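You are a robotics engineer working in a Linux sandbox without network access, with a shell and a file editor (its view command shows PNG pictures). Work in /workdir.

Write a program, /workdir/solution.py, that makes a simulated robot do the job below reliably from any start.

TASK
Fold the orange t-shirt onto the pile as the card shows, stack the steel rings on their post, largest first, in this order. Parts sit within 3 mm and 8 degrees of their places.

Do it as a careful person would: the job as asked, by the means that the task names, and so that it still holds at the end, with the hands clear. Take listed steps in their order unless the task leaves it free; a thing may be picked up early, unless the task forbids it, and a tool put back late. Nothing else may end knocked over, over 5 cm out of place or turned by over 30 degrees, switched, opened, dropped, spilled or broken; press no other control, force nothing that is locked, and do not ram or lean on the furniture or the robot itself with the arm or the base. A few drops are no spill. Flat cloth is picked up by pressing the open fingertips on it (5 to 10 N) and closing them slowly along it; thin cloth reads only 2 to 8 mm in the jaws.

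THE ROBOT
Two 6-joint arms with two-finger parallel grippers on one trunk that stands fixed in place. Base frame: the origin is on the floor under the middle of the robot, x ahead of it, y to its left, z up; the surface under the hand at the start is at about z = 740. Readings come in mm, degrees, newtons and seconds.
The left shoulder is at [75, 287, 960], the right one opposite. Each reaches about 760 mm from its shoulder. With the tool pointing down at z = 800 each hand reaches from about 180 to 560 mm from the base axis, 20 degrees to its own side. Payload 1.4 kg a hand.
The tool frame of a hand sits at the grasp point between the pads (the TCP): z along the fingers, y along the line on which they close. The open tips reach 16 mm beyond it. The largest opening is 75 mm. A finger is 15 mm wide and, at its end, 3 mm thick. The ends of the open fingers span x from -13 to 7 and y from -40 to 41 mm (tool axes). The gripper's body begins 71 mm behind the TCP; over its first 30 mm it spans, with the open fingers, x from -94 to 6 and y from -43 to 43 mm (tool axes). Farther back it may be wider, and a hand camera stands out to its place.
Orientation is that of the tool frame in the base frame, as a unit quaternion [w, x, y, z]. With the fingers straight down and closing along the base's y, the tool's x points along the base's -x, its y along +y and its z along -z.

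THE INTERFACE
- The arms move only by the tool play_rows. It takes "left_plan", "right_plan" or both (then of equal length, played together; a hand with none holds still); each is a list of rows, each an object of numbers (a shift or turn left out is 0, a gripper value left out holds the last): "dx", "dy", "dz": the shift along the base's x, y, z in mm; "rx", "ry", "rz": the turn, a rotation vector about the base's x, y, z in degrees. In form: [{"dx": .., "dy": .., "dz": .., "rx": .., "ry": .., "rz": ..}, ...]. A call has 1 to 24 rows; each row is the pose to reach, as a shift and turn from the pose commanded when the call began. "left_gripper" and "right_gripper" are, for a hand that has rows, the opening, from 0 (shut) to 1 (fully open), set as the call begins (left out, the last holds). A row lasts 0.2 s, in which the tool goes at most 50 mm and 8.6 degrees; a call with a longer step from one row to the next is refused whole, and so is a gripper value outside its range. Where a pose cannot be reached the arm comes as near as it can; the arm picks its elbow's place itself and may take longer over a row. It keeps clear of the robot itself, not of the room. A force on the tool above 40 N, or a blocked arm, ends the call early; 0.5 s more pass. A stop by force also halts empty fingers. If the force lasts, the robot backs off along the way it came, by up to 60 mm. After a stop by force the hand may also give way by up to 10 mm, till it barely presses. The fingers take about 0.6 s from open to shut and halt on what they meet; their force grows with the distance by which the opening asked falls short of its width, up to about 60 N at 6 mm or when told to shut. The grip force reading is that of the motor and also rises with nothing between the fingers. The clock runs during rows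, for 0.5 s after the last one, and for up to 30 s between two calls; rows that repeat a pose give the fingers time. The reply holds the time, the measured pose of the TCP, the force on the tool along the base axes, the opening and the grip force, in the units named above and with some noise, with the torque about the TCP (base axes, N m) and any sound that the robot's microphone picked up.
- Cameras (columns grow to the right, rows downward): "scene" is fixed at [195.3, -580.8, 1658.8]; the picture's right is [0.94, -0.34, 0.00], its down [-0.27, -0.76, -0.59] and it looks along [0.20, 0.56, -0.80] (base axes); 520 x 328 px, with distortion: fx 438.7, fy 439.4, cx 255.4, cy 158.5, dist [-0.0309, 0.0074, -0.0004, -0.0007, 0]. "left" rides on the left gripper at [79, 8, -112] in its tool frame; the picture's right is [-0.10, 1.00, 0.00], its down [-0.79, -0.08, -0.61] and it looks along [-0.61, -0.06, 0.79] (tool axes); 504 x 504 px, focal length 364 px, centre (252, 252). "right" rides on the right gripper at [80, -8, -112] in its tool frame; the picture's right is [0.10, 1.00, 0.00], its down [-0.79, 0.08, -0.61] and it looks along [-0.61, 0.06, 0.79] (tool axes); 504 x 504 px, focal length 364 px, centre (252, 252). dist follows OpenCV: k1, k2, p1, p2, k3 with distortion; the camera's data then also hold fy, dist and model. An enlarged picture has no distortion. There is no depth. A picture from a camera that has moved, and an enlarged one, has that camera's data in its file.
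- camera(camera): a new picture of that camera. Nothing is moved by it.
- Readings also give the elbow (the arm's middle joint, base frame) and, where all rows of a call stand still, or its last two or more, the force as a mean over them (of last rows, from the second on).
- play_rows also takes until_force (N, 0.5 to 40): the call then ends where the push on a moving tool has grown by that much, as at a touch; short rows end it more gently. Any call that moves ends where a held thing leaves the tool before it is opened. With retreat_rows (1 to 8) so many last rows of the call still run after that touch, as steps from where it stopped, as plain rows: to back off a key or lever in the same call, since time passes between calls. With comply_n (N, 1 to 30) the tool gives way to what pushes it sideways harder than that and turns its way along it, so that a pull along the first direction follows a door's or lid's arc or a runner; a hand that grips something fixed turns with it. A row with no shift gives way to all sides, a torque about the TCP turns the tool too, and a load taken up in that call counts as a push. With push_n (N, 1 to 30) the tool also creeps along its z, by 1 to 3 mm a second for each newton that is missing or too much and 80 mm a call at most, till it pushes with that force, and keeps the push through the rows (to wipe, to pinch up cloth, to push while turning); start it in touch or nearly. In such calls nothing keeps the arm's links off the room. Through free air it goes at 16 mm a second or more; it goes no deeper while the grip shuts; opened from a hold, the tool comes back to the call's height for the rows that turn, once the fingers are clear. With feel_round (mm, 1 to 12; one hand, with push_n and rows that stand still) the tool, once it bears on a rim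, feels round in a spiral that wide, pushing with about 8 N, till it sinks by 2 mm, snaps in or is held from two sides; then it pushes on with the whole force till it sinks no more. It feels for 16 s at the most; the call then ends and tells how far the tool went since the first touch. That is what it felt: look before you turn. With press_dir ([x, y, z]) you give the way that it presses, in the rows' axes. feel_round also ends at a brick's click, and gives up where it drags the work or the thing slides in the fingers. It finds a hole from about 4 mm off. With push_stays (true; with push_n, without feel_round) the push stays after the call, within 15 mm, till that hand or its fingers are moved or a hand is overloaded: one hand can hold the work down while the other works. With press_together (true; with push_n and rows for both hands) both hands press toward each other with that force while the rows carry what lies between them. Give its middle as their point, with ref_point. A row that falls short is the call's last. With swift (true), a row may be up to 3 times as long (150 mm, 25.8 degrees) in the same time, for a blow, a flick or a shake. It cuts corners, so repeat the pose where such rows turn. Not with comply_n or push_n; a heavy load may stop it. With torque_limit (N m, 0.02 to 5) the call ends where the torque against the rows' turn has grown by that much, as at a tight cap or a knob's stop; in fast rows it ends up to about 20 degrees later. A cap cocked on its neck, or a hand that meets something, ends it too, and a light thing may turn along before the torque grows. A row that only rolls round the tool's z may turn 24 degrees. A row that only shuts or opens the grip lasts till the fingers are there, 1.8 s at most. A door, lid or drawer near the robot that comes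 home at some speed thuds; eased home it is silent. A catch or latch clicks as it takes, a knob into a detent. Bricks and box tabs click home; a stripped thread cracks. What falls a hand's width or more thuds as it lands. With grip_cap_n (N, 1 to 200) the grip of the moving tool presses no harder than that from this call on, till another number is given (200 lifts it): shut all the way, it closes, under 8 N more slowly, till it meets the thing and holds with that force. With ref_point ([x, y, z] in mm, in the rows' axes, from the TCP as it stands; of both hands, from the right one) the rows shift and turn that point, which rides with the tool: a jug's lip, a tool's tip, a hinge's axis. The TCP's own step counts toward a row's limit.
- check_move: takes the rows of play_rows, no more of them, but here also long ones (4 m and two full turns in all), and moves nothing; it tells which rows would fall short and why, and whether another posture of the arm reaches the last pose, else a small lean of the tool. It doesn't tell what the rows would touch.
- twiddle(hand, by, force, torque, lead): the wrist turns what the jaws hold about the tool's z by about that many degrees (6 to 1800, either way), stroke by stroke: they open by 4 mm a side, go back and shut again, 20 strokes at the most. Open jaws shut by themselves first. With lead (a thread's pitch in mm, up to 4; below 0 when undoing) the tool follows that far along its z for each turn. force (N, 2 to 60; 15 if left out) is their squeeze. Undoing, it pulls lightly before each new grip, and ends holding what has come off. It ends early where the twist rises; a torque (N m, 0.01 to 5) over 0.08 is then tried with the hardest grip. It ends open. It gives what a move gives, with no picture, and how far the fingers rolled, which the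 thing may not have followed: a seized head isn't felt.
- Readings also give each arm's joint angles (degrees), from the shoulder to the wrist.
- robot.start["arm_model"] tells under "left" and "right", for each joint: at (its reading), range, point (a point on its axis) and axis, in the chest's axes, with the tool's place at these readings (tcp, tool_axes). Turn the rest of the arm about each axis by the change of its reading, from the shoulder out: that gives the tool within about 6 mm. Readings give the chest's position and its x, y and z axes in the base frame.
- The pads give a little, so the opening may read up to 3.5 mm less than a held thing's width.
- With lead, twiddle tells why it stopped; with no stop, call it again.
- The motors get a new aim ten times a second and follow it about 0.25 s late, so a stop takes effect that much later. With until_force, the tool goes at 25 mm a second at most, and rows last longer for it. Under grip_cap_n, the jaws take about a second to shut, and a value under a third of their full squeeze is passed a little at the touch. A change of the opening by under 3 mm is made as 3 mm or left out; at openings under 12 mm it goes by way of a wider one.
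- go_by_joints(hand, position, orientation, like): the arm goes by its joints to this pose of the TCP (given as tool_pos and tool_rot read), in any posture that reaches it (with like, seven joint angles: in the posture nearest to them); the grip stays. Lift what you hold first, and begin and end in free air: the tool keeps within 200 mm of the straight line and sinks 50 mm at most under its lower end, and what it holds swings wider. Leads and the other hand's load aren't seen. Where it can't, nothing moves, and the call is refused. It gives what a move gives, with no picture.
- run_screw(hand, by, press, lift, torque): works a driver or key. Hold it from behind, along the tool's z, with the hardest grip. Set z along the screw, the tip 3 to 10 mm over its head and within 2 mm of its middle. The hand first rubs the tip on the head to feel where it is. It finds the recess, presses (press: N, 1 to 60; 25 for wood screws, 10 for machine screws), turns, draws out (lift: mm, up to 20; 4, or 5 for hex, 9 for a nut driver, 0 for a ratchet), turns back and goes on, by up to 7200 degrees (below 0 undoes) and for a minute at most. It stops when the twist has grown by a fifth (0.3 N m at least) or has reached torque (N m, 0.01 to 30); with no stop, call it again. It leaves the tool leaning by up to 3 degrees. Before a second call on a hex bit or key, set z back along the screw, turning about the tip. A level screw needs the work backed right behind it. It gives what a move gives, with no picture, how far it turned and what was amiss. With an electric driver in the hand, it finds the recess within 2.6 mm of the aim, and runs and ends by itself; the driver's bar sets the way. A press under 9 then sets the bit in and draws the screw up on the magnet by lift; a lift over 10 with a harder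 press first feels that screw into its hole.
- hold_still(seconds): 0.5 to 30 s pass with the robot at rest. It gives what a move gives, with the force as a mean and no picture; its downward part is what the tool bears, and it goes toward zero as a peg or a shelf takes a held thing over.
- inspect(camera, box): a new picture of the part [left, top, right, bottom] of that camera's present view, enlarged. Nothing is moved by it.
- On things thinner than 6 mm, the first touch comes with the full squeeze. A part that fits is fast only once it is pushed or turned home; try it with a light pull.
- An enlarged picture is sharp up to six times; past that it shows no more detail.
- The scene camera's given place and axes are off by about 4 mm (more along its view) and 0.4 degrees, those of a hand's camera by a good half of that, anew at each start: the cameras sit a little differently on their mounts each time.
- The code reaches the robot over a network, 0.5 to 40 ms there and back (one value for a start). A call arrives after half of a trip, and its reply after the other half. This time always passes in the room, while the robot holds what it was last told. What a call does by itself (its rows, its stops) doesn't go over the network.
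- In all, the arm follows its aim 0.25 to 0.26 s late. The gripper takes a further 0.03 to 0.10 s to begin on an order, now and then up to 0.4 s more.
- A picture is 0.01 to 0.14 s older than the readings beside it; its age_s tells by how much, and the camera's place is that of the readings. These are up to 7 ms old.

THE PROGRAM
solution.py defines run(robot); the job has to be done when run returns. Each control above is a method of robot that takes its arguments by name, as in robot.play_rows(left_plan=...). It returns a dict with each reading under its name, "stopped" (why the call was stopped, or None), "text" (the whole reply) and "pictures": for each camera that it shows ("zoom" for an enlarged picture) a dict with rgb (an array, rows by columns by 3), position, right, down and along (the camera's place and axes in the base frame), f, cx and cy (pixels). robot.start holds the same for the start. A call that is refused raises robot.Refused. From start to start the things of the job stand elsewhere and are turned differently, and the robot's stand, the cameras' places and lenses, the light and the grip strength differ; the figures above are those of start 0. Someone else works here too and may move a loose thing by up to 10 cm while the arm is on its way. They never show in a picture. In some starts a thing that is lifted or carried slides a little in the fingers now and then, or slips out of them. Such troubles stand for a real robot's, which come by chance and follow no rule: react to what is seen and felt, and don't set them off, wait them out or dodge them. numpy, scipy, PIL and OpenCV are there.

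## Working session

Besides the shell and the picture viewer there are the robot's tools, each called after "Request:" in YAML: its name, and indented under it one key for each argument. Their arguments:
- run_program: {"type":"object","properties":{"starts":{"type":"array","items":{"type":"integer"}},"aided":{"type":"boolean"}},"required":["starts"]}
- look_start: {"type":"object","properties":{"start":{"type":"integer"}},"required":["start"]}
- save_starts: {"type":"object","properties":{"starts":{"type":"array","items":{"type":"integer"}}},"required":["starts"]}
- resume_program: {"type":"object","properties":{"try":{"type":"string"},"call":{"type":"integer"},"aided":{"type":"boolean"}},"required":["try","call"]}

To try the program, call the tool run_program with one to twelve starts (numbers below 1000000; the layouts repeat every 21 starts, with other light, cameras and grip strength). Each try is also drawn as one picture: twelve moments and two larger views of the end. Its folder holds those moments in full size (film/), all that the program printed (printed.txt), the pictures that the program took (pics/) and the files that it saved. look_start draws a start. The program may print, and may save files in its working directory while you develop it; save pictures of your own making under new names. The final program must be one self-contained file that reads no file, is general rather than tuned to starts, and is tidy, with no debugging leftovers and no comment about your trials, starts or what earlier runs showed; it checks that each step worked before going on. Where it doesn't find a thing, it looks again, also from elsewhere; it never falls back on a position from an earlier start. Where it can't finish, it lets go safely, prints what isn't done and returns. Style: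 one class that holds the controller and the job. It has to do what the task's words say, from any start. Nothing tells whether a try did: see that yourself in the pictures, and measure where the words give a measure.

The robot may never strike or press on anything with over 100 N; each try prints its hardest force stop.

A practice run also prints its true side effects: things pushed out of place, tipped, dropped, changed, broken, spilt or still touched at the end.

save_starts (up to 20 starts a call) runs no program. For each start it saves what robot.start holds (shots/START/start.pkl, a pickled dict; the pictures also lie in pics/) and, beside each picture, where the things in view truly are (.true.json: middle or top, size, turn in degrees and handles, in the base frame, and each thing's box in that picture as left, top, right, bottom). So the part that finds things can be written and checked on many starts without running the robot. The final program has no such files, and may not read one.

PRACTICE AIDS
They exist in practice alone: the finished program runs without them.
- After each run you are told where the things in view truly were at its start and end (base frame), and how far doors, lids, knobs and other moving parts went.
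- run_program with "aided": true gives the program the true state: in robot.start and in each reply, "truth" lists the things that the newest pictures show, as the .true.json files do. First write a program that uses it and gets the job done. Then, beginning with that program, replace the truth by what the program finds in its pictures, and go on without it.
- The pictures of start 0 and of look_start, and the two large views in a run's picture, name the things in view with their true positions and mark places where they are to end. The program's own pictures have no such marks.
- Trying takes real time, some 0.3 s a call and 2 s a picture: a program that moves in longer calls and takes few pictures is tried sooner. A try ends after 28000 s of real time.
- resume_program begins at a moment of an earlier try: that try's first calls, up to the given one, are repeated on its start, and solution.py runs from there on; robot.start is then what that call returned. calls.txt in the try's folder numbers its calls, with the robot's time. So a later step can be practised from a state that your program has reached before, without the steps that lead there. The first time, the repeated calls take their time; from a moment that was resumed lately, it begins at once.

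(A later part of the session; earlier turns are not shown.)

Request:
run_program:
  starts: [504,529,547,578,593,628,633,659,686,709,731,753]
  aided: true

```text
start 504: the program ran to its end; ended at 197 s after 114 calls; force stops 0; side effects: dummy tee is still touched; picture: runs/020_start504/film.png
truly, at the start (base frame, mm): orange t-shirt middle [415.0, 296.0, 742.0], its own corners (two of the hem, then the upper outer ends) [[185.0, 127.0, 742.0], [182.0, 460.0, 742.0], [527.0, 550.0, 743.0], [533.0, 45.0, 743.0]], the middle of its top edge [618.0, 298.0, 742.0], 100% lying open; large ballast ring middle [538.0, -168.0, 746.0], turned -92.0 degrees; medium ballast ring middle [569.0, -40.0, 746.0], turned -77.0 degrees; small ballast ring middle [487.0, -257.0, 746.0], turned 135.0 degrees; tiny ballast ring middle [605.0, -239.0, 746.0], turned 64.0 degrees; brown carton left bottom flap middle [250.0, -560.0, 748.0], turned to 0.0 degrees (shut 90.0, open 0.0); probe box middle [230.0, -360.0, 755.0], turned -87.0 degrees; brown carton left wall middle [335.0, -560.0, 748.0], turned to 2.0 degrees (shut 90.0, open 0.0); gauge block box middle [320.0, -360.0, 754.0], turned -94.0 degrees; brown carton front bottom flap middle [246.0, -595.0, 742.0], turned to 0.0 degrees (shut 90.0, open 0.0); brown carton middle [335.0, -595.0, 742.0], turned -90.0 degrees; load cell box middle [410.0, -360.0, 760.0], turned -85.0 degrees; brown carton left top flap middle [420.0, -560.0, 748.0], turned to 0.0 degrees (shut 90.0, open 0.0); brown carton front top flap middle [424.0, -595.0, 742.0], turned to 0.0 degrees (shut 90.0, open 0.0); folded orange t-shirt middle [288.0, -175.0, 771.0], turned -87.0 degrees; brown carton back bottom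 flap middle [246.0, -745.0, 751.0], turned to 0.0 degrees (shut 90.0, open 0.0)
truly, at the end (base frame, mm): orange t-shirt middle [259.0, -126.0, 790.0], its own corners (two of the hem, then the upper outer ends) [[396.0, -116.0, 796.0], [411.0, -229.0, 784.0], [247.0, -64.0, 800.0], [186.0, -74.0, 792.0]], the middle of its top edge [232.0, -4.0, 755.0], 32% lying open; large ballast ring middle [538.0, -168.0, 746.0], turned -92.0 degrees; medium ballast ring middle [569.0, -40.0, 746.0], turned -77.0 degrees; small ballast ring middle [487.0, -257.0, 746.0], turned 135.0 degrees; tiny ballast ring middle [605.0, -239.0, 746.0], turned 64.0 degrees; probe box middle [230.0, -360.0, 755.0], turned -87.0 degrees; gauge block box middle [320.0, -360.0, 754.0], turned -94.0 degrees; folded orange t-shirt middle [288.0, -175.0, 771.0], turned -87.0 degrees; load cell box middle [410.0, -360.0, 760.0], turned -85.0 degrees; folded orange t-shirt middle [299.0, -169.0, 750.0], turned -90.0 degrees; brown carton left bottom flap middle [250.0, -560.0, 748.0], turned to 0.0 degrees (shut 90.0, open 0.0); brown carton left wall middle [335.0, -560.0, 748.0], turned to 2.0 degrees (shut 90.0, open 0.0); address label middle [560.0, -380.0, 815.0], turned -90.0 degrees; brown carton front bottom flap middle [246.0, -595.0, 742.0], turned to 0.0 degrees (shut 90.0, open 0.0); brown carton left top flap middle [420.0, -560.0, 748.0], turned to 0.0 degrees (shut 90.0, open 0.0); brown carton middle [335.0, -595.0, 742.0], turned -90.0 degrees
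truly, parts that move: brown carton left bottom flap turns from 90 (shut) to 0 (open) degrees: 0 at the start, 0 to 0 on the way, 0 at the end; brown carton left wall turns from 90 (shut) to 0 (open) degrees: 2 at the start, 2 to 2 on the way, 2 at the end; brown carton front bottom flap turns from 90 (shut) to 0 (open) degrees: 0 at the start, 0 to 0 on the way, 0 at the end; brown carton left top flap turns from 90 (shut) to 0 (open) degrees: 0 at the start, 0 to 0 on the way, 0 at the end; brown carton front top flap turns from 90 (shut) to 0 (open) degrees: 0 at the start, 0 to 0 on the way, 0 at the end; brown carton back bottom flap turns from 90 (shut) to 0 (open) degrees: 0 at the start, 0 to 0 on the way, 0 at the end

start 529: the program ran to its end; ended at 241 s after 148 calls; force stops 3, the hardest at 40 N; side effects: none; picture: runs/020_start529/film.png
truly, at the start (base frame, mm): orange t-shirt middle [446.0, 179.0, 742.0], its own corners (two of the hem, then the upper outer ends) [[228.0, -4.0, 742.0], [203.0, 328.0, 742.0], [542.0, 440.0, 743.0], [580.0, -64.0, 743.0]], the middle of its top edge [648.0, 195.0, 742.0], 100% lying open; large ballast ring middle [530.0, -280.0, 746.0], turned -90.0 degrees; medium ballast ring middle [640.0, -117.0, 746.0], turned 70.0 degrees; small ballast ring middle [604.0, -238.0, 746.0], turned 67.0 degrees; tiny ballast ring middle [541.0, -379.0, 746.0], turned 68.0 degrees; probe box middle [280.0, -460.0, 755.0], turned -87.0 degrees; gauge block box middle [370.0, -460.0, 754.0], turned -94.0 degrees; brown carton left bottom flap middle [300.0, -660.0, 748.0], turned to 0.0 degrees (shut 90.0, open 0.0); brown carton front bottom flap middle [296.0, -695.0, 742.0], turned to 0.0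 degrees (shut 90.0, open 0.0); load cell box middle [460.0, -460.0, 760.0], turned -85.0 degrees; brown carton left wall middle [385.0, -660.0, 748.0], turned to 2.0 degrees (shut 90.0, open 0.0); folded orange t-shirt middle [341.0, -236.0, 771.0], turned -87.0 degrees; folded orange t-shirt middle [352.0, -230.0, 750.0], turned -90.0 degrees; brown carton middle [385.0, -695.0, 742.0], turned -90.0 degrees; brown carton left top flap middle [470.0, -660.0, 748.0], turned to 0.0 degrees (shut 90.0, open 0.0); brown carton front top flap middle [474.0, -695.0, 742.0], turned to 0.0 degrees (shut 90.0, open 0.0)
truly, at the end (base frame, mm): orange t-shirt middle [304.0, -264.0, 804.0], its own corners (two of the hem, then the upper outer ends) [[368.0, -174.0, 809.0], [406.0, -248.0, 786.0], [296.0, -224.0, 835.0], [292.0, -260.0, 807.0]], the middle of its top edge [330.0, -347.0, 818.0], 27% lying open; large ballast ring middle [530.0, -280.0, 746.0], turned -90.0 degrees; medium ballast ring middle [640.0, -117.0, 746.0], turned 70.0 degrees; small ballast ring middle [604.0, -238.0, 746.0], turned 67.0 degrees; tiny ballast ring middle [541.0, -379.0, 746.0], turned 68.0 degrees; folded orange t-shirt middle [341.0, -236.0, 771.0], turned -87.0 degrees; probe box middle [280.0, -460.0, 755.0], turned -87.0 degrees; folded orange t-shirt middle [352.0, -230.0, 750.0], turned -90.0 degrees; gauge block box middle [370.0, -460.0, 754.0], turned -94.0 degrees; load cell box middle [460.0, -460.0, 760.0], turned -85.0 degrees; brown carton left bottom flap middle [300.0, -660.0, 748.0], turned to 0.0 degrees (shut 90.0, open 0.0); address label middle [610.0, -480.0, 815.0], turned -90.0 degrees; brown carton left wall middle [385.0, -660.0, 748.0], turned to 2.0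 degrees (shut 90.0, open 0.0); brown carton middle [385.0, -695.0, 742.0], turned -90.0 degrees; brown carton left top flap middle [470.0, -660.0, 748.0], turned to 0.0 degrees (shut 90.0, open 0.0); label feeder middle [636.0, -480.0, 777.0], turned -90.0 degrees
truly, parts that move: brown carton left bottom flap turns from 90 (shut) to 0 (open) degrees: 0 at the start, 0 to 0 on the way, 0 at the end; brown carton front bottom flap turns from 90 (shut) to 0 (open) degrees: 0 at the start, 0 to 0 on the way, 0 at the end; brown carton left wall turns from 90 (shut) to 0 (open) degrees: 2 at the start, 2 to 2 on the way, 2 at the end; brown carton left top flap turns from 90 (shut) to 0 (open) degrees: 0 at the start, 0 to 0 on the way, 0 at the end; brown carton front top flap turns from 90 (shut) to 0 (open) degrees: 0 at the start, 0 to 0 on the way, 0 at the end

start 547: the program ran to its end; ended at 233 s after 131 calls; force stops 1, the hardest at 40 N; side effects: none; picture: runs/020_start547/film.png
truly, at the start (base frame, mm): orange t-shirt middle [411.0, 298.0, 742.0], its own corners (two of the hem, then the upper outer ends) [[196.0, 110.0, 742.0], [165.0, 442.0, 742.0], [502.0, 560.0, 743.0], [549.0, 57.0, 743.0]], the middle of its top edge [613.0, 317.0, 742.0], 100% lying open; large ballast ring middle [480.0, -180.0, 746.0], turned -90.0 degrees; medium ballast ring middle [606.0, -108.0, 746.0], turned -51.0 degrees; small ballast ring middle [597.0, -242.0, 746.0], turned 15.0 degrees; tiny ballast ring middle [479.0, 4.0, 746.0], turned 140.0 degrees; probe box middle [230.0, -360.0, 755.0], turned -87.0 degrees; brown carton left bottom flap middle [250.0, -560.0, 748.0], turned to 0.0 degrees (shut 90.0, open 0.0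); gauge block box middle [320.0, -360.0, 754.0], turned -94.0 degrees; brown carton left wall middle [335.0, -560.0, 748.0], turned to 2.0 degrees (shut 90.0, open 0.0); brown carton front bottom flap middle [246.0, -595.0, 742.0], turned to 0.0 degrees (shut 90.0, open 0.0); brown carton middle [335.0, -595.0, 742.0], turned -90.0 degrees; load cell box middle [410.0, -360.0, 760.0], turned -85.0 degrees; brown carton left top flap middle [420.0, -560.0, 748.0], turned to 0.0 degrees (shut 90.0, open 0.0); folded orange t-shirt middle [292.0, -92.0, 771.0], turned -91.0 degrees; folded orange t-shirt middle [302.0, -90.0, 750.0], turned -94.0 degrees; brown carton front top flap middle [424.0, -595.0, 742.0], turned to 0.0 degrees (shut 90.0, open 0.0)
truly, at the end (base frame, mm): orange t-shirt middle [387.0, 245.0, 752.0], its own corners (two of the hem, then the upper outer ends) [[303.0, 300.0, 742.0], [359.0, 388.0, 742.0], [418.0, 182.0, 756.0], [242.0, 109.0, 741.0]], the middle of its top edge [501.0, 122.0, 742.0], 47% lying open; large ballast ring middle [480.0, -180.0, 746.0], turned -90.0 degrees; medium ballast ring middle [606.0, -108.0, 746.0], turned -51.0 degrees; small ballast ring middle [597.0, -242.0, 746.0], turned 15.0 degrees; tiny ballast ring middle [479.0, 4.0, 746.0], turned 140.0 degrees; probe box middle [230.0, -360.0, 755.0], turned -87.0 degrees; gauge block box middle [320.0, -360.0, 754.0], turned -94.0 degrees; load cell box middle [410.0, -360.0, 760.0], turned -85.0 degrees; folded orange t-shirt middle [292.0, -92.0, 771.0], turned -91.0 degrees; folded orange t-shirt middle [302.0, -90.0, 750.0], turned -94.0 degrees; brown carton left bottom flap middle [250.0, -560.0, 748.0], turned to 0.0 degrees (shut 90.0, open 0.0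); brown carton left wall middle [335.0, -560.0, 748.0], turned to 2.0 degrees (shut 90.0, open 0.0); address label middle [560.0, -380.0, 815.0], turned -90.0 degrees; brown carton front bottom flap middle [246.0, -595.0, 742.0], turned to 0.0 degrees (shut 90.0, open 0.0); brown carton left top flap middle [420.0, -560.0, 748.0], turned to 0.0 degrees (shut 90.0, open 0.0); brown carton middle [335.0, -595.0, 742.0], turned -90.0 degrees
truly, parts that move: brown carton left bottom flap turns from 90 (shut) to 0 (open) degrees: 0 at the start, 0 to 0 on the way, 0 at the end; brown carton left wall turns from 90 (shut) to 0 (open) degrees: 2 at the start, 2 to 2 on the way, 2 at the end; brown carton front bottom flap turns from 90 (shut) to 0 (open) degrees: 0 at the start, 0 to 0 on the way, 0 at the end; brown carton left top flap turns from 90 (shut) to 0 (open) degrees: 0 at the start, 0 to 0 on the way, 0 at the end; brown carton front top flap turns from 90 (shut) to 0 (open) degrees: 0 at the start, 0 to 0 on the way, 0 at the end; brown carton back bottom flap turns from 90 (shut) to 0 (open) degrees: 0 at the start, 0 to 0 on the way, 0 at the end; brown carton back wall turns from 90 (shut) to 0 (open) degrees: 178 at the start, 178 to 178 on the way, 178 at the end

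start 578: the program ran to its end; ended at 185 s after 98 calls; force stops 2, the hardest at 46 N; side effects: none; picture: runs/020_start578/film.png
truly, at the start (base frame, mm): orange t-shirt middle [424.0, 227.0, 742.0], its own corners (two of the hem, then the upper outer ends) [[204.0, 46.0, 742.0], [182.0, 378.0, 742.0], [522.0, 487.0, 743.0], [555.0, -17.0, 743.0]], the middle of its top edge [626.0, 241.0, 742.0], 100% lying open; large ballast ring middle [491.0, -247.0, 746.0], turned -111.0 degrees; medium ballast ring middle [591.0, -194.0, 746.0], turned -174.0 degrees; small ballast ring middle [594.0, -306.0, 746.0], turned -123.0 degrees; tiny ballast ring middle [520.0, -316.0, 746.0], turned -101.0 degrees; folded orange t-shirt middle [293.0, -240.0, 771.0], turned -88.0 degrees; folded orange t-shirt middle [303.0, -235.0, 750.0], turned -91.0 degrees; gauge block box middle [320.0, -460.0, 754.0], turned -94.0 degrees; probe box middle [230.0, -460.0, 755.0], turned -87.0 degrees; load cell box middle [410.0, -460.0, 760.0], turned -85.0 degrees; address label middle [560.0, -480.0, 815.0], turned -90.0 degrees; label feeder middle [586.0, -480.0, 777.0], turned -90.0 degrees
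truly, at the end (base frame, mm): orange t-shirt middle [249.0, 323.0, 761.0], its own corners (two of the hem, then the upper outer ends) [[239.0, 265.0, 768.0], [288.0, 207.0, 756.0], [219.0, 341.0, 780.0], [260.0, 311.0, 774.0]], the middle of its top edge [221.0, 256.0, 746.0], 22% lying open; large ballast ring middle [491.0, -247.0, 746.0], turned -111.0 degrees; medium ballast ring middle [591.0, -194.0, 746.0], turned -174.0 degrees; small ballast ring middle [594.0, -306.0, 746.0], turned -123.0 degrees; tiny ballast ring middle [520.0, -316.0, 746.0], turned -101.0 degrees; folded orange t-shirt middle [293.0, -240.0, 771.0], turned -88.0 degrees; folded orange t-shirt middle [303.0, -235.0, 750.0], turned -91.0 degrees; probe box middle [230.0, -460.0, 755.0], turned -87.0 degrees; gauge block box middle [320.0, -460.0, 754.0], turned -94.0 degrees; load cell box middle [410.0, -460.0, 760.0], turned -85.0 degrees; address label middle [560.0, -480.0, 815.0], turned -90.0 degrees; brown carton left bottom flap middle [250.0, -660.0, 748.0], turned to 0.0 degrees (shut 90.0, open 0.0); brown carton left wall middle [335.0, -660.0, 748.0], turned to 2.0 degrees (shut 90.0, open 0.0); label feeder middle [586.0, -480.0, 777.0], turned -90.0 degrees; brown carton left top flap middle [420.0, -660.0, 748.0], turned to 0.0 degrees (shut 90.0, open 0.0); brown carton front bottom flap middle [246.0, -695.0, 742.0], turned to 0.0 degrees (shut 90.0, open 0.0)
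truly, parts that move: brown carton left bottom flap turns from 90 (shut) to 0 (open) degrees: 0 at the start, 0 to 0 on the way, 0 at the end; brown carton front bottom flap turns from 90 (shut) to 0 (open) degrees: 0 at the start, 0 to 0 on the way, 0 at the end; brown carton left wall turns from 90 (shut) to 0 (open) degrees: 2 at the start, 2 to 2 on the way, 2 at the end; brown carton back bottom flap turns from 90 (shut) to 0 (open) degrees: 0 at the start, 0 to 0 on the way, 0 at the end; brown carton back wall turns from 90 (shut) to 0 (open) degrees: 178 at the start, 178 to 178 on the way, 178 at the end; brown carton left top flap turns from 90 (shut) to 0 (open) degrees: 0 at the start, 0 to 0 on the way, 0 at the end; brown carton front top flap turns from 90 (shut) to 0 (open) degrees: 0 at the start, 0 to 0 on the way, 0 at the end

start 593: the program ran to its end; ended at 276 s after 157 calls; force stops 1, the hardest at 40 N; side effects: none; picture: runs/020_start593/film.png
truly, at the start (base frame, mm): orange t-shirt middle [458.0, 316.0, 742.0], its own corners (two of the hem, then the upper outer ends) [[232.0, 142.0, 742.0], [221.0, 475.0, 742.0], [564.0, 572.0, 743.0], [581.0, 68.0, 743.0]], the middle of its top edge [661.0, 323.0, 742.0], 100% lying open; large ballast ring middle [480.0, -180.0, 746.0], turned -90.0 degrees; medium ballast ring middle [602.0, -74.0, 746.0], turned 22.0 degrees; small ballast ring middle [553.0, -212.0, 746.0], turned 129.0 degrees; tiny ballast ring middle [671.0, -268.0, 746.0], turned 53.0 degrees; brown carton left bottom flap middle [250.0, -560.0, 748.0], turned to 0.0 degrees (shut 90.0, open 0.0); probe box middle [230.0, -360.0, 755.0], turned -87.0 degrees; brown carton left wall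 middle [335.0, -560.0, 748.0], turned to 2.0 degrees (shut 90.0, open 0.0); brown carton front bottom flap middle [246.0, -595.0, 742.0], turned to 0.0 degrees (shut 90.0, open 0.0); gauge block box middle [320.0, -360.0, 754.0], turned -94.0 degrees; folded orange t-shirt middle [285.0, -98.0, 771.0], turned -88.0 degrees; brown carton middle [335.0, -595.0, 742.0], turned -90.0 degrees; folded orange t-shirt middle [295.0, -94.0, 750.0], turned -91.0 degrees; load cell box middle [410.0, -360.0, 760.0], turned -85.0 degrees; brown carton left top flap middle [420.0, -560.0, 748.0], turned to 0.0 degrees (shut 90.0, open 0.0); brown carton front top flap middle [424.0, -595.0, 742.0], turned to 0.0 degrees (shut 90.0, open 0.0)
truly, at the end (base frame, mm): orange t-shirt middle [244.0, 315.0, 760.0], its own corners (two of the hem, then the upper outer ends) [[140.0, 251.0, 741.0], [259.0, 229.0, 758.0], [347.0, 198.0, 741.0], [247.0, 283.0, 771.0]], the middle of its top edge [189.0, 244.0, 760.0], 25% lying open; large ballast ring middle [480.0, -180.0, 746.0], turned -90.0 degrees; medium ballast ring middle [602.0, -74.0, 746.0], turned 22.0 degrees; small ballast ring middle [553.0, -212.0, 746.0], turned 129.0 degrees; tiny ballast ring middle [671.0, -268.0, 746.0], turned 53.0 degrees; probe box middle [230.0, -360.0, 755.0], turned -87.0 degrees; gauge block box middle [320.0, -360.0, 754.0], turned -94.0 degrees; load cell box middle [410.0, -360.0, 760.0], turned -85.0 degrees; folded orange t-shirt middle [285.0, -98.0, 771.0], turned -88.0 degrees; folded orange t-shirt middle [295.0, -94.0, 750.0], turned -91.0 degrees; brown carton left bottom flap middle [250.0, -560.0, 748.0], turned to 0.0 degrees (shut 90.0, open 0.0); brown carton left wall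 middle [335.0, -560.0, 748.0], turned to 2.0 degrees (shut 90.0, open 0.0); address label middle [560.0, -380.0, 815.0], turned -90.0 degrees; brown carton front bottom flap middle [246.0, -595.0, 742.0], turned to 0.0 degrees (shut 90.0, open 0.0); brown carton left top flap middle [420.0, -560.0, 748.0], turned to 0.0 degrees (shut 90.0, open 0.0); brown carton middle [335.0, -595.0, 742.0], turned -90.0 degrees
truly, parts that move: brown carton left bottom flap turns from 90 (shut) to 0 (open) degrees: 0 at the start, 0 to 0 on the way, 0 at the end; brown carton left wall turns from 90 (shut) to 0 (open) degrees: 2 at the start, 2 to 2 on the way, 2 at the end; brown carton front bottom flap turns from 90 (shut) to 0 (open) degrees: 0 at the start, 0 to 0 on the way, 0 at the end; brown carton left top flap turns from 90 (shut) to 0 (open) degrees: 0 at the start, 0 to 0 on the way, 0 at the end; brown carton front top flap turns from 90 (shut) to 0 (open) degrees: 0 at the start, 0 to 0 on the way, 0 at the end; brown carton back bottom flap turns from 90 (shut) to 0 (open) degrees: 0 at the start, 0 to 0 on the way, 0 at the end; brown carton back wall turns from 90 (shut) to 0 (open) degrees: 178 at the start, 178 to 178 on the way, 178 at the end; brown carton back top flap turns from 90 (shut) to 0 (open) degrees: 0 at the start, 0 to 0 on the way, 0 at the end

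start 628: the program ran to its end; ended at 262 s after 151 calls; force stops 4, the hardest at 50 N; side effects: none; picture: runs/020_start628/film.png
truly, at the start (base frame, mm): orange t-shirt middle [415.0, 208.0, 742.0], its own corners (two of the hem, then the upper outer ends) [[191.0, 32.0, 742.0], [177.0, 365.0, 742.0], [519.0, 465.0, 743.0], [540.0, -39.0, 743.0]], the middle of its top edge [618.0, 217.0, 742.0], 100% lying open; large ballast ring middle [540.0, -295.0, 746.0], turned -19.0 degrees; medium ballast ring middle [658.0, -5.0, 746.0], turned -61.0 degrees; small ballast ring middle [620.0, -196.0, 746.0], turned 16.0 degrees; tiny ballast ring middle [490.0, -411.0, 746.0], turned -135.0 degrees; folded orange t-shirt middle [305.0, -254.0, 771.0], turned -84.0 degrees; folded orange t-shirt middle [317.0, -246.0, 750.0], turned -86.0 degrees; gauge block box middle [320.0, -460.0, 754.0], turned -94.0 degrees; probe box middle [230.0, -460.0, 755.0], turned -87.0 degrees; load cell box middle [410.0, -460.0, 760.0], turned -85.0 degrees; address label middle [560.0, -480.0, 815.0], turned -90.0 degrees; label feeder middle [586.0, -480.0, 777.0], turned -90.0 degrees
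truly, at the end (base frame, mm): orange t-shirt middle [383.0, 175.0, 750.0], its own corners (two of the hem, then the upper outer ends) [[263.0, 219.0, 743.0], [337.0, 21.0, 753.0], [327.0, 192.0, 753.0], [382.0, 372.0, 741.0]], the middle of its top edge [272.0, 140.0, 742.0], 40% lying open; large ballast ring middle [540.0, -295.0, 746.0], turned -19.0 degrees; medium ballast ring middle [658.0, -5.0, 746.0], turned -61.0 degrees; small ballast ring middle [620.0, -196.0, 746.0], turned 16.0 degrees; tiny ballast ring middle [490.0, -411.0, 746.0], turned -135.0 degrees; folded orange t-shirt middle [305.0, -254.0, 771.0], turned -84.0 degrees; folded orange t-shirt middle [317.0, -246.0, 750.0], turned -86.0 degrees; probe box middle [230.0, -460.0, 755.0], turned -87.0 degrees; gauge block box middle [320.0, -460.0, 754.0], turned -94.0 degrees; load cell box middle [410.0, -460.0, 760.0], turned -85.0 degrees; address label middle [560.0, -480.0, 815.0], turned -90.0 degrees; brown carton left bottom flap middle [250.0, -660.0, 748.0], turned to 0.0 degrees (shut 90.0, open 0.0); brown carton left wall middle [335.0, -660.0, 748.0], turned to 2.0 degrees (shut 90.0, open 0.0); label feeder middle [586.0, -480.0, 777.0], turned -90.0 degrees; brown carton left top flap middle [420.0, -660.0, 748.0], turned to 0.0 degrees (shut 90.0, open 0.0); brown carton front bottom flap middle [246.0, -695.0, 742.0], turned to 0.0 degrees (shut 90.0, open 0.0)
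truly, parts that move: brown carton left bottom flap turns from 90 (shut) to 0 (open) degrees: 0 at the start, 0 to 0 on the way, 0 at the end; brown carton front bottom flap turns from 90 (shut) to 0 (open) degrees: 0 at the start, 0 to 0 on the way, 0 at the end; brown carton left wall turns from 90 (shut) to 0 (open) degrees: 2 at the start, 2 to 2 on the way, 2 at the end; brown carton left top flap turns from 90 (shut) to 0 (open) degrees: 0 at the start, 0 to 0 on the way, 0 at the end; brown carton front top flap turns from 90 (shut) to 0 (open) degrees: 0 at the start, 0 to 0 on the way, 0 at the end

start 633: the program ran to its end; ended at 224 s after 120 calls; force stops 2, the hardest at 41 N; side effects: none; picture: runs/020_start633/film.png
truly, at the start (base frame, mm): orange t-shirt middle [422.0, 295.0, 742.0], its own corners (two of the hem, then the upper outer ends) [[202.0, 114.0, 742.0], [180.0, 446.0, 742.0], [520.0, 555.0, 743.0], [553.0, 51.0, 743.0]], the middle of its top edge [624.0, 309.0, 742.0], 100% lying open; large ballast ring middle [537.0, -164.0, 746.0], turned -82.0 degrees; medium ballast ring middle [558.0, -44.0, 746.0], turned 98.0 degrees; small ballast ring middle [642.0, -273.0, 746.0], turned 107.0 degrees; tiny ballast ring middle [483.0, -242.0, 746.0], turned 168.0 degrees; folded orange t-shirt middle [300.0, -141.0, 771.0], turned -90.0 degrees; folded orange t-shirt middle [310.0, -138.0, 750.0], turned -93.0 degrees; gauge block box middle [320.0, -360.0, 754.0], turned -94.0 degrees; probe box middle [230.0, -360.0, 755.0], turned -87.0 degrees; load cell box middle [410.0, -360.0, 760.0], turned -85.0 degrees; address label middle [560.0, -380.0, 815.0], turned -90.0 degrees; label feeder middle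 [586.0, -380.0, 777.0], turned -90.0 degrees
truly, at the end (base frame, mm): orange t-shirt middle [257.0, -109.0, 790.0], its own corners (two of the hem, then the upper outer ends) [[282.0, -90.0, 807.0], [370.0, -196.0, 804.0], [292.0, -37.0, 790.0], [169.0, -43.0, 769.0]], the middle of its top edge [231.0, 25.0, 742.0], 31% lying open; large ballast ring middle [537.0, -164.0, 746.0], turned -82.0 degrees; medium ballast ring middle [558.0, -44.0, 746.0], turned 98.0 degrees; small ballast ring middle [642.0, -273.0, 746.0], turned 107.0 degrees; tiny ballast ring middle [483.0, -242.0, 746.0], turned 168.0 degrees; probe box middle [230.0, -360.0, 755.0], turned -87.0 degrees; gauge block box middle [320.0, -360.0, 754.0], turned -94.0 degrees; load cell box middle [410.0, -360.0, 760.0], turned -85.0 degrees; folded orange t-shirt middle [300.0, -141.0, 771.0], turned -90.0 degrees; folded orange t-shirt middle [310.0, -138.0, 750.0], turned -93.0 degrees; brown carton left bottom flap middle [250.0, -560.0, 748.0], turned to 0.0 degrees (shut 90.0, open 0.0); brown carton left wall middle [335.0, -560.0, 748.0], turned to 2.0 degrees (shut 90.0, open 0.0); address label middle [560.0, -380.0, 815.0], turned -90.0 degrees; brown carton front bottom flap middle [246.0, -595.0, 742.0], turned to 0.0 degrees (shut 90.0, open 0.0); brown carton left top flap middle [420.0, -560.0, 748.0], turned to 0.0 degrees (shut 90.0, open 0.0); brown carton middle [335.0, -595.0, 742.0], turned -90.0 degrees
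truly, parts that move: brown carton left bottom flap turns from 90 (shut) to 0 (open) degrees: 0 at the start, 0 to 0 on the way, 0 at the end; brown carton left wall turns from 90 (shut) to 0 (open) degrees: 2 at the start, 2 to 2 on the way, 2 at the end; brown carton left top flap turns from 90 (shut) to 0 (open) degrees: 0 at the start, 0 to 0 on the way, 0 at the end; brown carton back wall turns from 90 (shut) to 0 (open) degrees: 178 at the start, 178 to 178 on the way, 178 at the end; brown carton back top flap turns from 90 (shut) to 0 (open) degrees: 0 at the start, 0 to 0 on the way, 0 at the end; brown carton front top flap turns from 90 (shut) to 0 (open) degrees: 0 at the start, 0 to 0 on the way, 0 at the end; brown carton front bottom flap turns from 90 (shut) to 0 (open) degrees: 0 at the start, 0 to 0 on the way, 0 at the end

start 659: the program ran to its end; ended at 222 s after 133 calls; force stops 1, the hardest at 40 N; side effects: none; picture: runs/020_start659/film.png
truly, at the start (base frame, mm): orange t-shirt middle [410.0, 299.0, 742.0], its own corners (two of the hem, then the upper outer ends) [[194.0, 113.0, 742.0], [165.0, 444.0, 742.0], [502.0, 560.0, 743.0], [546.0, 57.0, 743.0]], the middle of its top edge [612.0, 316.0, 742.0], 100% lying open; large ballast ring middle [578.0, -137.0, 746.0], turned 79.0 degrees; medium ballast ring middle [623.0, 83.0, 746.0], turned -89.0 degrees; small ballast ring middle [494.0, -263.0, 746.0], turned -98.0 degrees; tiny ballast ring middle [567.0, -254.0, 746.0], turned -172.0 degrees; probe box middle [230.0, -360.0, 755.0], turned -87.0 degrees; brown carton left bottom flap middle [250.0, -560.0, 748.0], turned to 0.0 degrees (shut 90.0, open 0.0); gauge block box middle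 [320.0, -360.0, 754.0], turned -94.0 degrees; brown carton left wall middle [335.0, -560.0, 748.0], turned to 2.0 degrees (shut 90.0, open 0.0); brown carton front bottom flap middle [246.0, -595.0, 742.0], turned to 0.0 degrees (shut 90.0, open 0.0); brown carton middle [335.0, -595.0, 742.0], turned -90.0 degrees; load cell box middle [410.0, -360.0, 760.0], turned -85.0 degrees; brown carton left top flap middle [420.0, -560.0, 748.0], turned to 0.0 degrees (shut 90.0, open 0.0); brown carton front top flap middle [424.0, -595.0, 742.0], turned to 0.0 degrees (shut 90.0, open 0.0); address label middle [560.0, -380.0, 815.0], turned -90.0 degrees; folded orange t-shirt middle [297.0, -151.0, 771.0], turned -90.0 degrees
truly, at the end (base frame, mm): orange t-shirt middle [300.0, 281.0, 754.0], its own corners (two of the hem, then the upper outer ends) [[124.0, 294.0, 759.0], [218.0, 294.0, 742.0], [273.0, 241.0, 756.0], [370.0, 236.0, 748.0]], the middle of its top edge [295.0, 143.0, 742.0], 33% lying open; large ballast ring middle [578.0, -137.0, 746.0], turned 79.0 degrees; medium ballast ring middle [623.0, 83.0, 746.0], turned -89.0 degrees; small ballast ring middle [494.0, -263.0, 746.0], turned -98.0 degrees; tiny ballast ring middle [567.0, -254.0, 746.0], turned -172.0 degrees; probe box middle [230.0, -360.0, 755.0], turned -87.0 degrees; gauge block box middle [320.0, -360.0, 754.0], turned -94.0 degrees; load cell box middle [410.0, -360.0, 760.0], turned -85.0 degrees; folded orange t-shirt middle [297.0, -151.0, 771.0], turned -90.0 degrees; folded orange t-shirt middle [307.0, -148.0, 750.0], turned -93.0 degrees; brown carton left bottom flap middle [250.0, -560.0, 748.0], turned to 0.0 degrees (shut 90.0, open 0.0); brown carton left wall middle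 [335.0, -560.0, 748.0], turned to 2.0 degrees (shut 90.0, open 0.0); address label middle [560.0, -380.0, 815.0], turned -90.0 degrees; brown carton front bottom flap middle [246.0, -595.0, 742.0], turned to 0.0 degrees (shut 90.0, open 0.0); brown carton left top flap middle [420.0, -560.0, 748.0], turned to 0.0 degrees (shut 90.0, open 0.0); brown carton middle [335.0, -595.0, 742.0], turned -90.0 degrees
truly, parts that move: brown carton left bottom flap turns from 90 (shut) to 0 (open) degrees: 0 at the start, 0 to 0 on the way, 0 at the end; brown carton left wall turns from 90 (shut) to 0 (open) degrees: 2 at the start, 2 to 2 on the way, 2 at the end; brown carton front bottom flap turns from 90 (shut) to 0 (open) degrees: 0 at the start, 0 to 0 on the way, 0 at the end; brown carton left top flap turns from 90 (shut) to 0 (open) degrees: 0 at the start, 0 to 0 on the way, 0 at the end; brown carton front top flap turns from 90 (shut) to 0 (open) degrees: 0 at the start, 0 to 0 on the way, 0 at the end; brown carton back bottom flap turns from 90 (shut) to 0 (open) degrees: 0 at the start, 0 to 0 on the way, 0 at the end; brown carton back wall turns from 90 (shut) to 0 (open) degrees: 178 at the start, 178 to 178 on the way, 178 at the end; brown carton back top flap turns from 90 (shut) to 0 (open) degrees: 0 at the start, 0 to 0 on the way, 0 at the end

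start 686: the program ran to its end; ended at 197 s after 119 calls; force stops 1, the hardest at 43 N; side effects: none; picture: runs/020_start686/film.png
truly, at the start (base frame, mm): orange t-shirt middle [409.0, 221.0, 742.0], its own corners (two of the hem, then the upper outer ends) [[189.0, 40.0, 742.0], [167.0, 373.0, 742.0], [507.0, 481.0, 743.0], [540.0, -23.0, 743.0]], the middle of its top edge [611.0, 234.0, 742.0], 100% lying open; large ballast ring middle [552.0, -105.0, 746.0], turned 111.0 degrees; medium ballast ring middle [530.0, -307.0, 746.0], turned 14.0 degrees; small ballast ring middle [604.0, -299.0, 746.0], turned 34.0 degrees; tiny ballast ring middle [606.0, -206.0, 746.0], turned -111.0 degrees; folded orange t-shirt middle [290.0, -202.0, 771.0], turned -89.0 degrees; folded orange t-shirt middle [300.0, -198.0, 750.0], turned -92.0 degrees; gauge block box middle [320.0, -410.0, 754.0], turned -94.0 degrees; load cell box middle [410.0, -410.0, 760.0], turned -85.0 degrees; probe box middle [230.0, -410.0, 755.0], turned -87.0 degrees; address label middle [560.0, -430.0, 815.0], turned -90.0 degrees; label feeder middle [586.0, -430.0, 777.0], turned -90.0 degrees; brown carton left wall middle [335.0, -610.0, 748.0], turned to 2.0 degrees (shut 90.0, open 0.0); brown carton left bottom flap middle [250.0, -610.0, 748.0], turned to 0.0 degrees (shut 90.0, open 0.0)
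truly, at the end (base frame, mm): orange t-shirt middle [348.0, -203.0, 781.0], its own corners (two of the hem, then the upper outer ends) [[292.0, -413.0, 762.0], [282.0, -296.0, 779.0], [445.0, -164.0, 763.0], [378.0, -139.0, 789.0]], the middle of its top edge [456.0, -64.0, 750.0], 37% lying open; large ballast ring middle [552.0, -105.0, 746.0], turned 111.0 degrees; medium ballast ring middle [530.0, -307.0, 746.0], turned 14.0 degrees; small ballast ring middle [604.0, -299.0, 746.0], turned 34.0 degrees; tiny ballast ring middle [606.0, -206.0, 746.0], turned -111.0 degrees; probe box middle [230.0, -410.0, 755.0], turned -87.0 degrees; gauge block box middle [320.0, -410.0, 754.0], turned -94.0 degrees; folded orange t-shirt middle [290.0, -202.0, 771.0], turned -89.0 degrees; folded orange t-shirt middle [300.0, -198.0, 750.0], turned -92.0 degrees; load cell box middle [410.0, -410.0, 760.0], turned -85.0 degrees; address label middle [560.0, -430.0, 815.0], turned -90.0 degrees; brown carton left bottom flap middle [250.0, -610.0, 748.0], turned to 0.0 degrees (shut 90.0, open 0.0); brown carton left wall middle [335.0, -610.0, 748.0], turned to 2.0 degrees (shut 90.0, open 0.0); brown carton left top flap middle [420.0, -610.0, 748.0], turned to 0.0 degrees (shut 90.0, open 0.0); label feeder middle [586.0, -430.0, 777.0], turned -90.0 degrees; brown carton front bottom flap middle [246.0, -645.0, 742.0], turned to 0.0 degrees (shut 90.0, open 0.0)
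truly, parts that move: brown carton left wall turns from 90 (shut) to 0 (open) degrees: 2 at the start, 2 to 2 on the way, 2 at the end; brown carton left bottom flap turns from 90 (shut) to 0 (open) degrees: 0 at the start, 0 to 0 on the way, 0 at the end; brown carton front bottom flap turns from 90 (shut) to 0 (open) degrees: 0 at the start, 0 to 0 on the way, 0 at the end; brown carton left top flap turns from 90 (shut) to 0 (open) degrees: 0 at the start, 0 to 0 on the way, 0 at the end; brown carton back bottom flap turns from 90 (shut) to 0 (open) degrees: 0 at the start, 0 to 0 on the way, 0 at the end; brown carton back wall turns from 90 (shut) to 0 (open) degrees: 178 at the start, 178 to 178 on the way, 178 at the end; brown carton front top flap turns from 90 (shut) to 0 (open) degrees: 0 at the start, 0 to 0 on the way, 0 at the end

start 709: the program ran to its end; ended at 235 s after 147 calls; force stops 1, the hardest at 40 N; side effects: none; picture: runs/020_start709/film.png
truly, at the start (base frame, mm): orange t-shirt middle [435.0, 259.0, 742.0], its own corners (two of the hem, then the upper outer ends) [[214.0, 78.0, 742.0], [193.0, 410.0, 742.0], [534.0, 518.0, 743.0], [566.0, 14.0, 743.0]], the middle of its top edge [637.0, 271.0, 742.0], 100% lying open; large ballast ring middle [538.0, -285.0, 746.0], turned -8.0 degrees; medium ballast ring middle [595.0, -79.0, 746.0], turned -169.0 degrees; small ballast ring middle [619.0, -290.0, 746.0], turned -112.0 degrees; tiny ballast ring middle [569.0, -181.0, 746.0], turned 118.0 degrees; probe box middle [230.0, -410.0, 755.0], turned -87.0 degrees; gauge block box middle [320.0, -410.0, 754.0], turned -94.0 degrees; brown carton left bottom flap middle [250.0, -610.0, 748.0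], turned to 0.0 degrees (shut 90.0, open 0.0); brown carton left wall middle [335.0, -610.0, 748.0], turned to 2.0 degrees (shut 90.0, open 0.0); brown carton front bottom flap middle [246.0, -645.0, 742.0], turned to 0.0 degrees (shut 90.0, open 0.0); load cell box middle [410.0, -410.0, 760.0], turned -85.0 degrees; brown carton middle [335.0, -645.0, 742.0], turned -90.0 degrees; brown carton left top flap middle [420.0, -610.0, 748.0], turned to 0.0 degrees (shut 90.0, open 0.0); brown carton front top flap middle [424.0, -645.0, 742.0], turned to 0.0 degrees (shut 90.0, open 0.0); folded orange t-shirt middle [297.0, -204.0, 771.0], turned -89.0 degrees; address label middle [560.0, -430.0, 815.0], turned -90.0 degrees
truly, at the end (base frame, mm): orange t-shirt middle [302.0, -209.0, 794.0], its own corners (two of the hem, then the upper outer ends) [[411.0, -154.0, 787.0], [414.0, -273.0, 770.0], [311.0, -158.0, 791.0], [329.0, -247.0, 801.0]], the middle of its top edge [383.0, -171.0, 801.0], 27% lying open; large ballast ring middle [538.0, -285.0, 746.0], turned -8.0 degrees; medium ballast ring middle [595.0, -79.0, 746.0], turned -169.0 degrees; small ballast ring middle [619.0, -290.0, 746.0], turned -112.0 degrees; tiny ballast ring middle [569.0, -181.0, 746.0], turned 118.0 degrees; folded orange t-shirt middle [297.0, -203.0, 771.0], turned -89.0 degrees; folded orange t-shirt middle [307.0, -200.0, 750.0], turned -92.0 degrees; gauge block box middle [320.0, -410.0, 754.0], turned -94.0 degrees; probe box middle [230.0, -410.0, 755.0], turned -87.0 degrees; load cell box middle [410.0, -410.0, 760.0], turned -85.0 degrees; address label middle [560.0, -430.0, 815.0], turned -90.0 degrees; label feeder middle [586.0, -430.0, 777.0], turned -90.0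 degrees; brown carton left bottom flap middle [250.0, -610.0, 748.0], turned to 0.0 degrees (shut 90.0, open 0.0); brown carton left wall middle [335.0, -610.0, 748.0], turned to 2.0 degrees (shut 90.0, open 0.0)
truly, parts that move: brown carton left bottom flap turns from 90 (shut) to 0 (open) degrees: 0 at the start, 0 to 0 on the way, 0 at the end; brown carton left wall turns from 90 (shut) to 0 (open) degrees: 2 at the start, 2 to 2 on the way, 2 at the end; brown carton front bottom flap turns from 90 (shut) to 0 (open) degrees: 0 at the start, 0 to 0 on the way, 0 at the end; brown carton left top flap turns from 90 (shut) to 0 (open) degrees: 0 at the start, 0 to 0 on the way, 0 at the end; brown carton front top flap turns from 90 (shut) to 0 (open) degrees: 0 at the start, 0 to 0 on the way, 0 at the end

start 731: the program ran to its end; ended at 282 s after 179 calls; force stops 0; side effects: none; picture: runs/020_start731/film.png
truly, at the start (base frame, mm): orange t-shirt middle [422.0, 245.0, 742.0], its own corners (two of the hem, then the upper outer ends) [[202.0, 63.0, 742.0], [180.0, 396.0, 742.0], [520.0, 504.0, 743.0], [553.0, 0.0, 743.0]], the middle of its top edge [624.0, 258.0, 742.0], 100% lying open; large ballast ring middle [518.0, -225.0, 746.0], turned 117.0 degrees; medium ballast ring middle [516.0, -325.0, 746.0], turned -9.0 degrees; small ballast ring middle [510.0, -52.0, 746.0], turned -176.0 degrees; tiny ballast ring middle [576.0, -147.0, 746.0], turned 19.0 degrees; probe box middle [230.0, -410.0, 755.0], turned -87.0 degrees; gauge block box middle [320.0, -410.0, 754.0], turned -94.0 degrees; brown carton left bottom flap middle [250.0, -610.0, 748.0], turned to 0.0 degrees (shut 90.0, open 0.0); brown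 carton left wall middle [335.0, -610.0, 748.0], turned to 2.0 degrees (shut 90.0, open 0.0); load cell box middle [410.0, -410.0, 760.0], turned -85.0 degrees; brown carton front bottom flap middle [246.0, -645.0, 742.0], turned to 0.0 degrees (shut 90.0, open 0.0); brown carton middle [335.0, -645.0, 742.0], turned -90.0 degrees; folded orange t-shirt middle [295.0, -155.0, 771.0], turned -94.0 degrees; brown carton left top flap middle [420.0, -610.0, 748.0], turned to 0.0 degrees (shut 90.0, open 0.0); folded orange t-shirt middle [305.0, -156.0, 750.0], turned -97.0 degrees; brown carton front top flap middle [424.0, -645.0, 742.0], turned to 0.0 degrees (shut 90.0, open 0.0)
truly, at the end (base frame, mm): orange t-shirt middle [277.0, -122.0, 796.0], its own corners (two of the hem, then the upper outer ends) [[385.0, -115.0, 793.0], [232.0, -50.0, 754.0], [251.0, -165.0, 801.0], [266.0, -138.0, 799.0]], the middle of its top edge [382.0, -135.0, 787.0], 25% lying open; large ballast ring middle [518.0, -225.0, 746.0], turned 117.0 degrees; medium ballast ring middle [516.0, -325.0, 746.0], turned -9.0 degrees; small ballast ring middle [510.0, -52.0, 746.0], turned -176.0 degrees; tiny ballast ring middle [576.0, -147.0, 746.0], turned 19.0 degrees; folded orange t-shirt middle [296.0, -155.0, 771.0], turned -95.0 degrees; folded orange t-shirt middle [305.0, -156.0, 750.0], turned -97.0 degrees; gauge block box middle [320.0, -410.0, 754.0], turned -94.0 degrees; probe box middle [230.0, -410.0, 755.0], turned -87.0 degrees; load cell box middle [410.0, -410.0, 760.0], turned -85.0 degrees; address label middle [560.0, -430.0, 815.0], turned -90.0 degrees; label feeder middle [586.0, -430.0, 777.0], turned -90.0 degrees
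truly, parts that move: brown carton left bottom flap turns from 90 (shut) to 0 (open) degrees: 0 at the start, 0 to 0 on the way, 0 at the end; brown carton left wall turns from 90 (shut) to 0 (open) degrees: 2 at the start, 2 to 2 on the way, 2 at the end; brown carton front bottom flap turns from 90 (shut) to 0 (open) degrees: 0 at the start, 0 to 0 on the way, 0 at the end; brown carton left top flap turns from 90 (shut) to 0 (open) degrees: 0 at the start, 0 to 0 on the way, 0 at the end; brown carton front top flap turns from 90 (shut) to 0 (open) degrees: 0 at the start, 0 to 0 on the way, 0 at the end; brown carton back bottom flap turns from 90 (shut) to 0 (open) degrees: 0 at the start, 0 to 0 on the way, 0 at the end

start 753: the program ran to its end; ended at 314 s after 201 calls; force stops 3, the hardest at 42 N; side effects: none; picture: runs/020_start753/film.png
truly, at the start (base frame, mm): orange t-shirt middle [429.0, 319.0, 742.0], its own corners (two of the hem, then the upper outer ends) [[205.0, 143.0, 742.0], [190.0, 476.0, 742.0], [533.0, 577.0, 743.0], [555.0, 72.0, 743.0]], the middle of its top edge [632.0, 328.0, 742.0], 100% lying open; large ballast ring middle [500.0, -172.0, 746.0], turned -149.0 degrees; medium ballast ring middle [581.0, -50.0, 746.0], turned 150.0 degrees; small ballast ring middle [587.0, -274.0, 746.0], turned 142.0 degrees; tiny ballast ring middle [490.0, 4.0, 746.0], turned -142.0 degrees; brown carton left bottom flap middle [250.0, -560.0, 748.0], turned to 0.0 degrees (shut 90.0, open 0.0); probe box middle [230.0, -360.0, 755.0], turned -87.0 degrees; brown carton left wall middle [335.0, -560.0, 748.0], turned to 2.0 degrees (shut 90.0, open 0.0); gauge block box middle [320.0, -360.0, 754.0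], turned -94.0 degrees; brown carton front bottom flap middle [246.0, -595.0, 742.0], turned to 0.0 degrees (shut 90.0, open 0.0); brown carton middle [335.0, -595.0, 742.0], turned -90.0 degrees; load cell box middle [410.0, -360.0, 760.0], turned -85.0 degrees; brown carton left top flap middle [420.0, -560.0, 748.0], turned to 0.0 degrees (shut 90.0, open 0.0); brown carton front top flap middle [424.0, -595.0, 742.0], turned to 0.0 degrees (shut 90.0, open 0.0); folded orange t-shirt middle [295.0, -117.0, 771.0], turned -96.0 degrees; folded orange t-shirt middle [305.0, -120.0, 750.0], turned -99.0 degrees
truly, at the end (base frame, mm): orange t-shirt middle [273.0, -126.0, 794.0], its own corners (two of the hem, then the upper outer ends) [[406.0, -87.0, 802.0], [397.0, -221.0, 772.0], [251.0, -64.0, 792.0], [271.0, -136.0, 791.0]], the middle of its top edge [303.0, -168.0, 804.0], 31% lying open; large ballast ring middle [500.0, -172.0, 746.0], turned -149.0 degrees; medium ballast ring middle [581.0, -50.0, 746.0], turned 150.0 degrees; small ballast ring middle [587.0, -274.0, 746.0], turned 142.0 degrees; tiny ballast ring middle [490.0, 4.0, 746.0], turned -142.0 degrees; folded orange t-shirt middle [295.0, -117.0, 771.0], turned -96.0 degrees; folded orange t-shirt middle [305.0, -120.0, 750.0], turned -99.0 degrees; gauge block box middle [320.0, -360.0, 754.0], turned -94.0 degrees; probe box middle [230.0, -360.0, 755.0], turned -87.0 degrees; load cell box middle [410.0, -360.0, 760.0], turned -85.0 degrees; address label middle [560.0, -380.0, 815.0], turned -90.0 degrees; label feeder middle [586.0, -380.0, 777.0], turned -90.0 degrees
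truly, parts that move: brown carton left bottom flap turns from 90 (shut) to 0 (open) degrees: 0 at the start, 0 to 0 on the way, 0 at the end; brown carton left wall turns from 90 (shut) to 0 (open) degrees: 2 at the start, 2 to 2 on the way, 2 at the end; brown carton front bottom flap turns from 90 (shut) to 0 (open) degrees: 0 at the start, 0 to 0 on the way, 0 at the end; brown carton left top flap turns from 90 (shut) to 0 (open) degrees: 0 at the start, 0 to 0 on the way, 0 at the end; brown carton front top flap turns from 90 (shut) to 0 (open) degrees: 0 at the start, 0 to 0 on the way, 0 at the end; brown carton back bottom flap turns from 90 (shut) to 0 (open) degrees: 0 at the start, 0 to 0 on the way, 0 at the end
```

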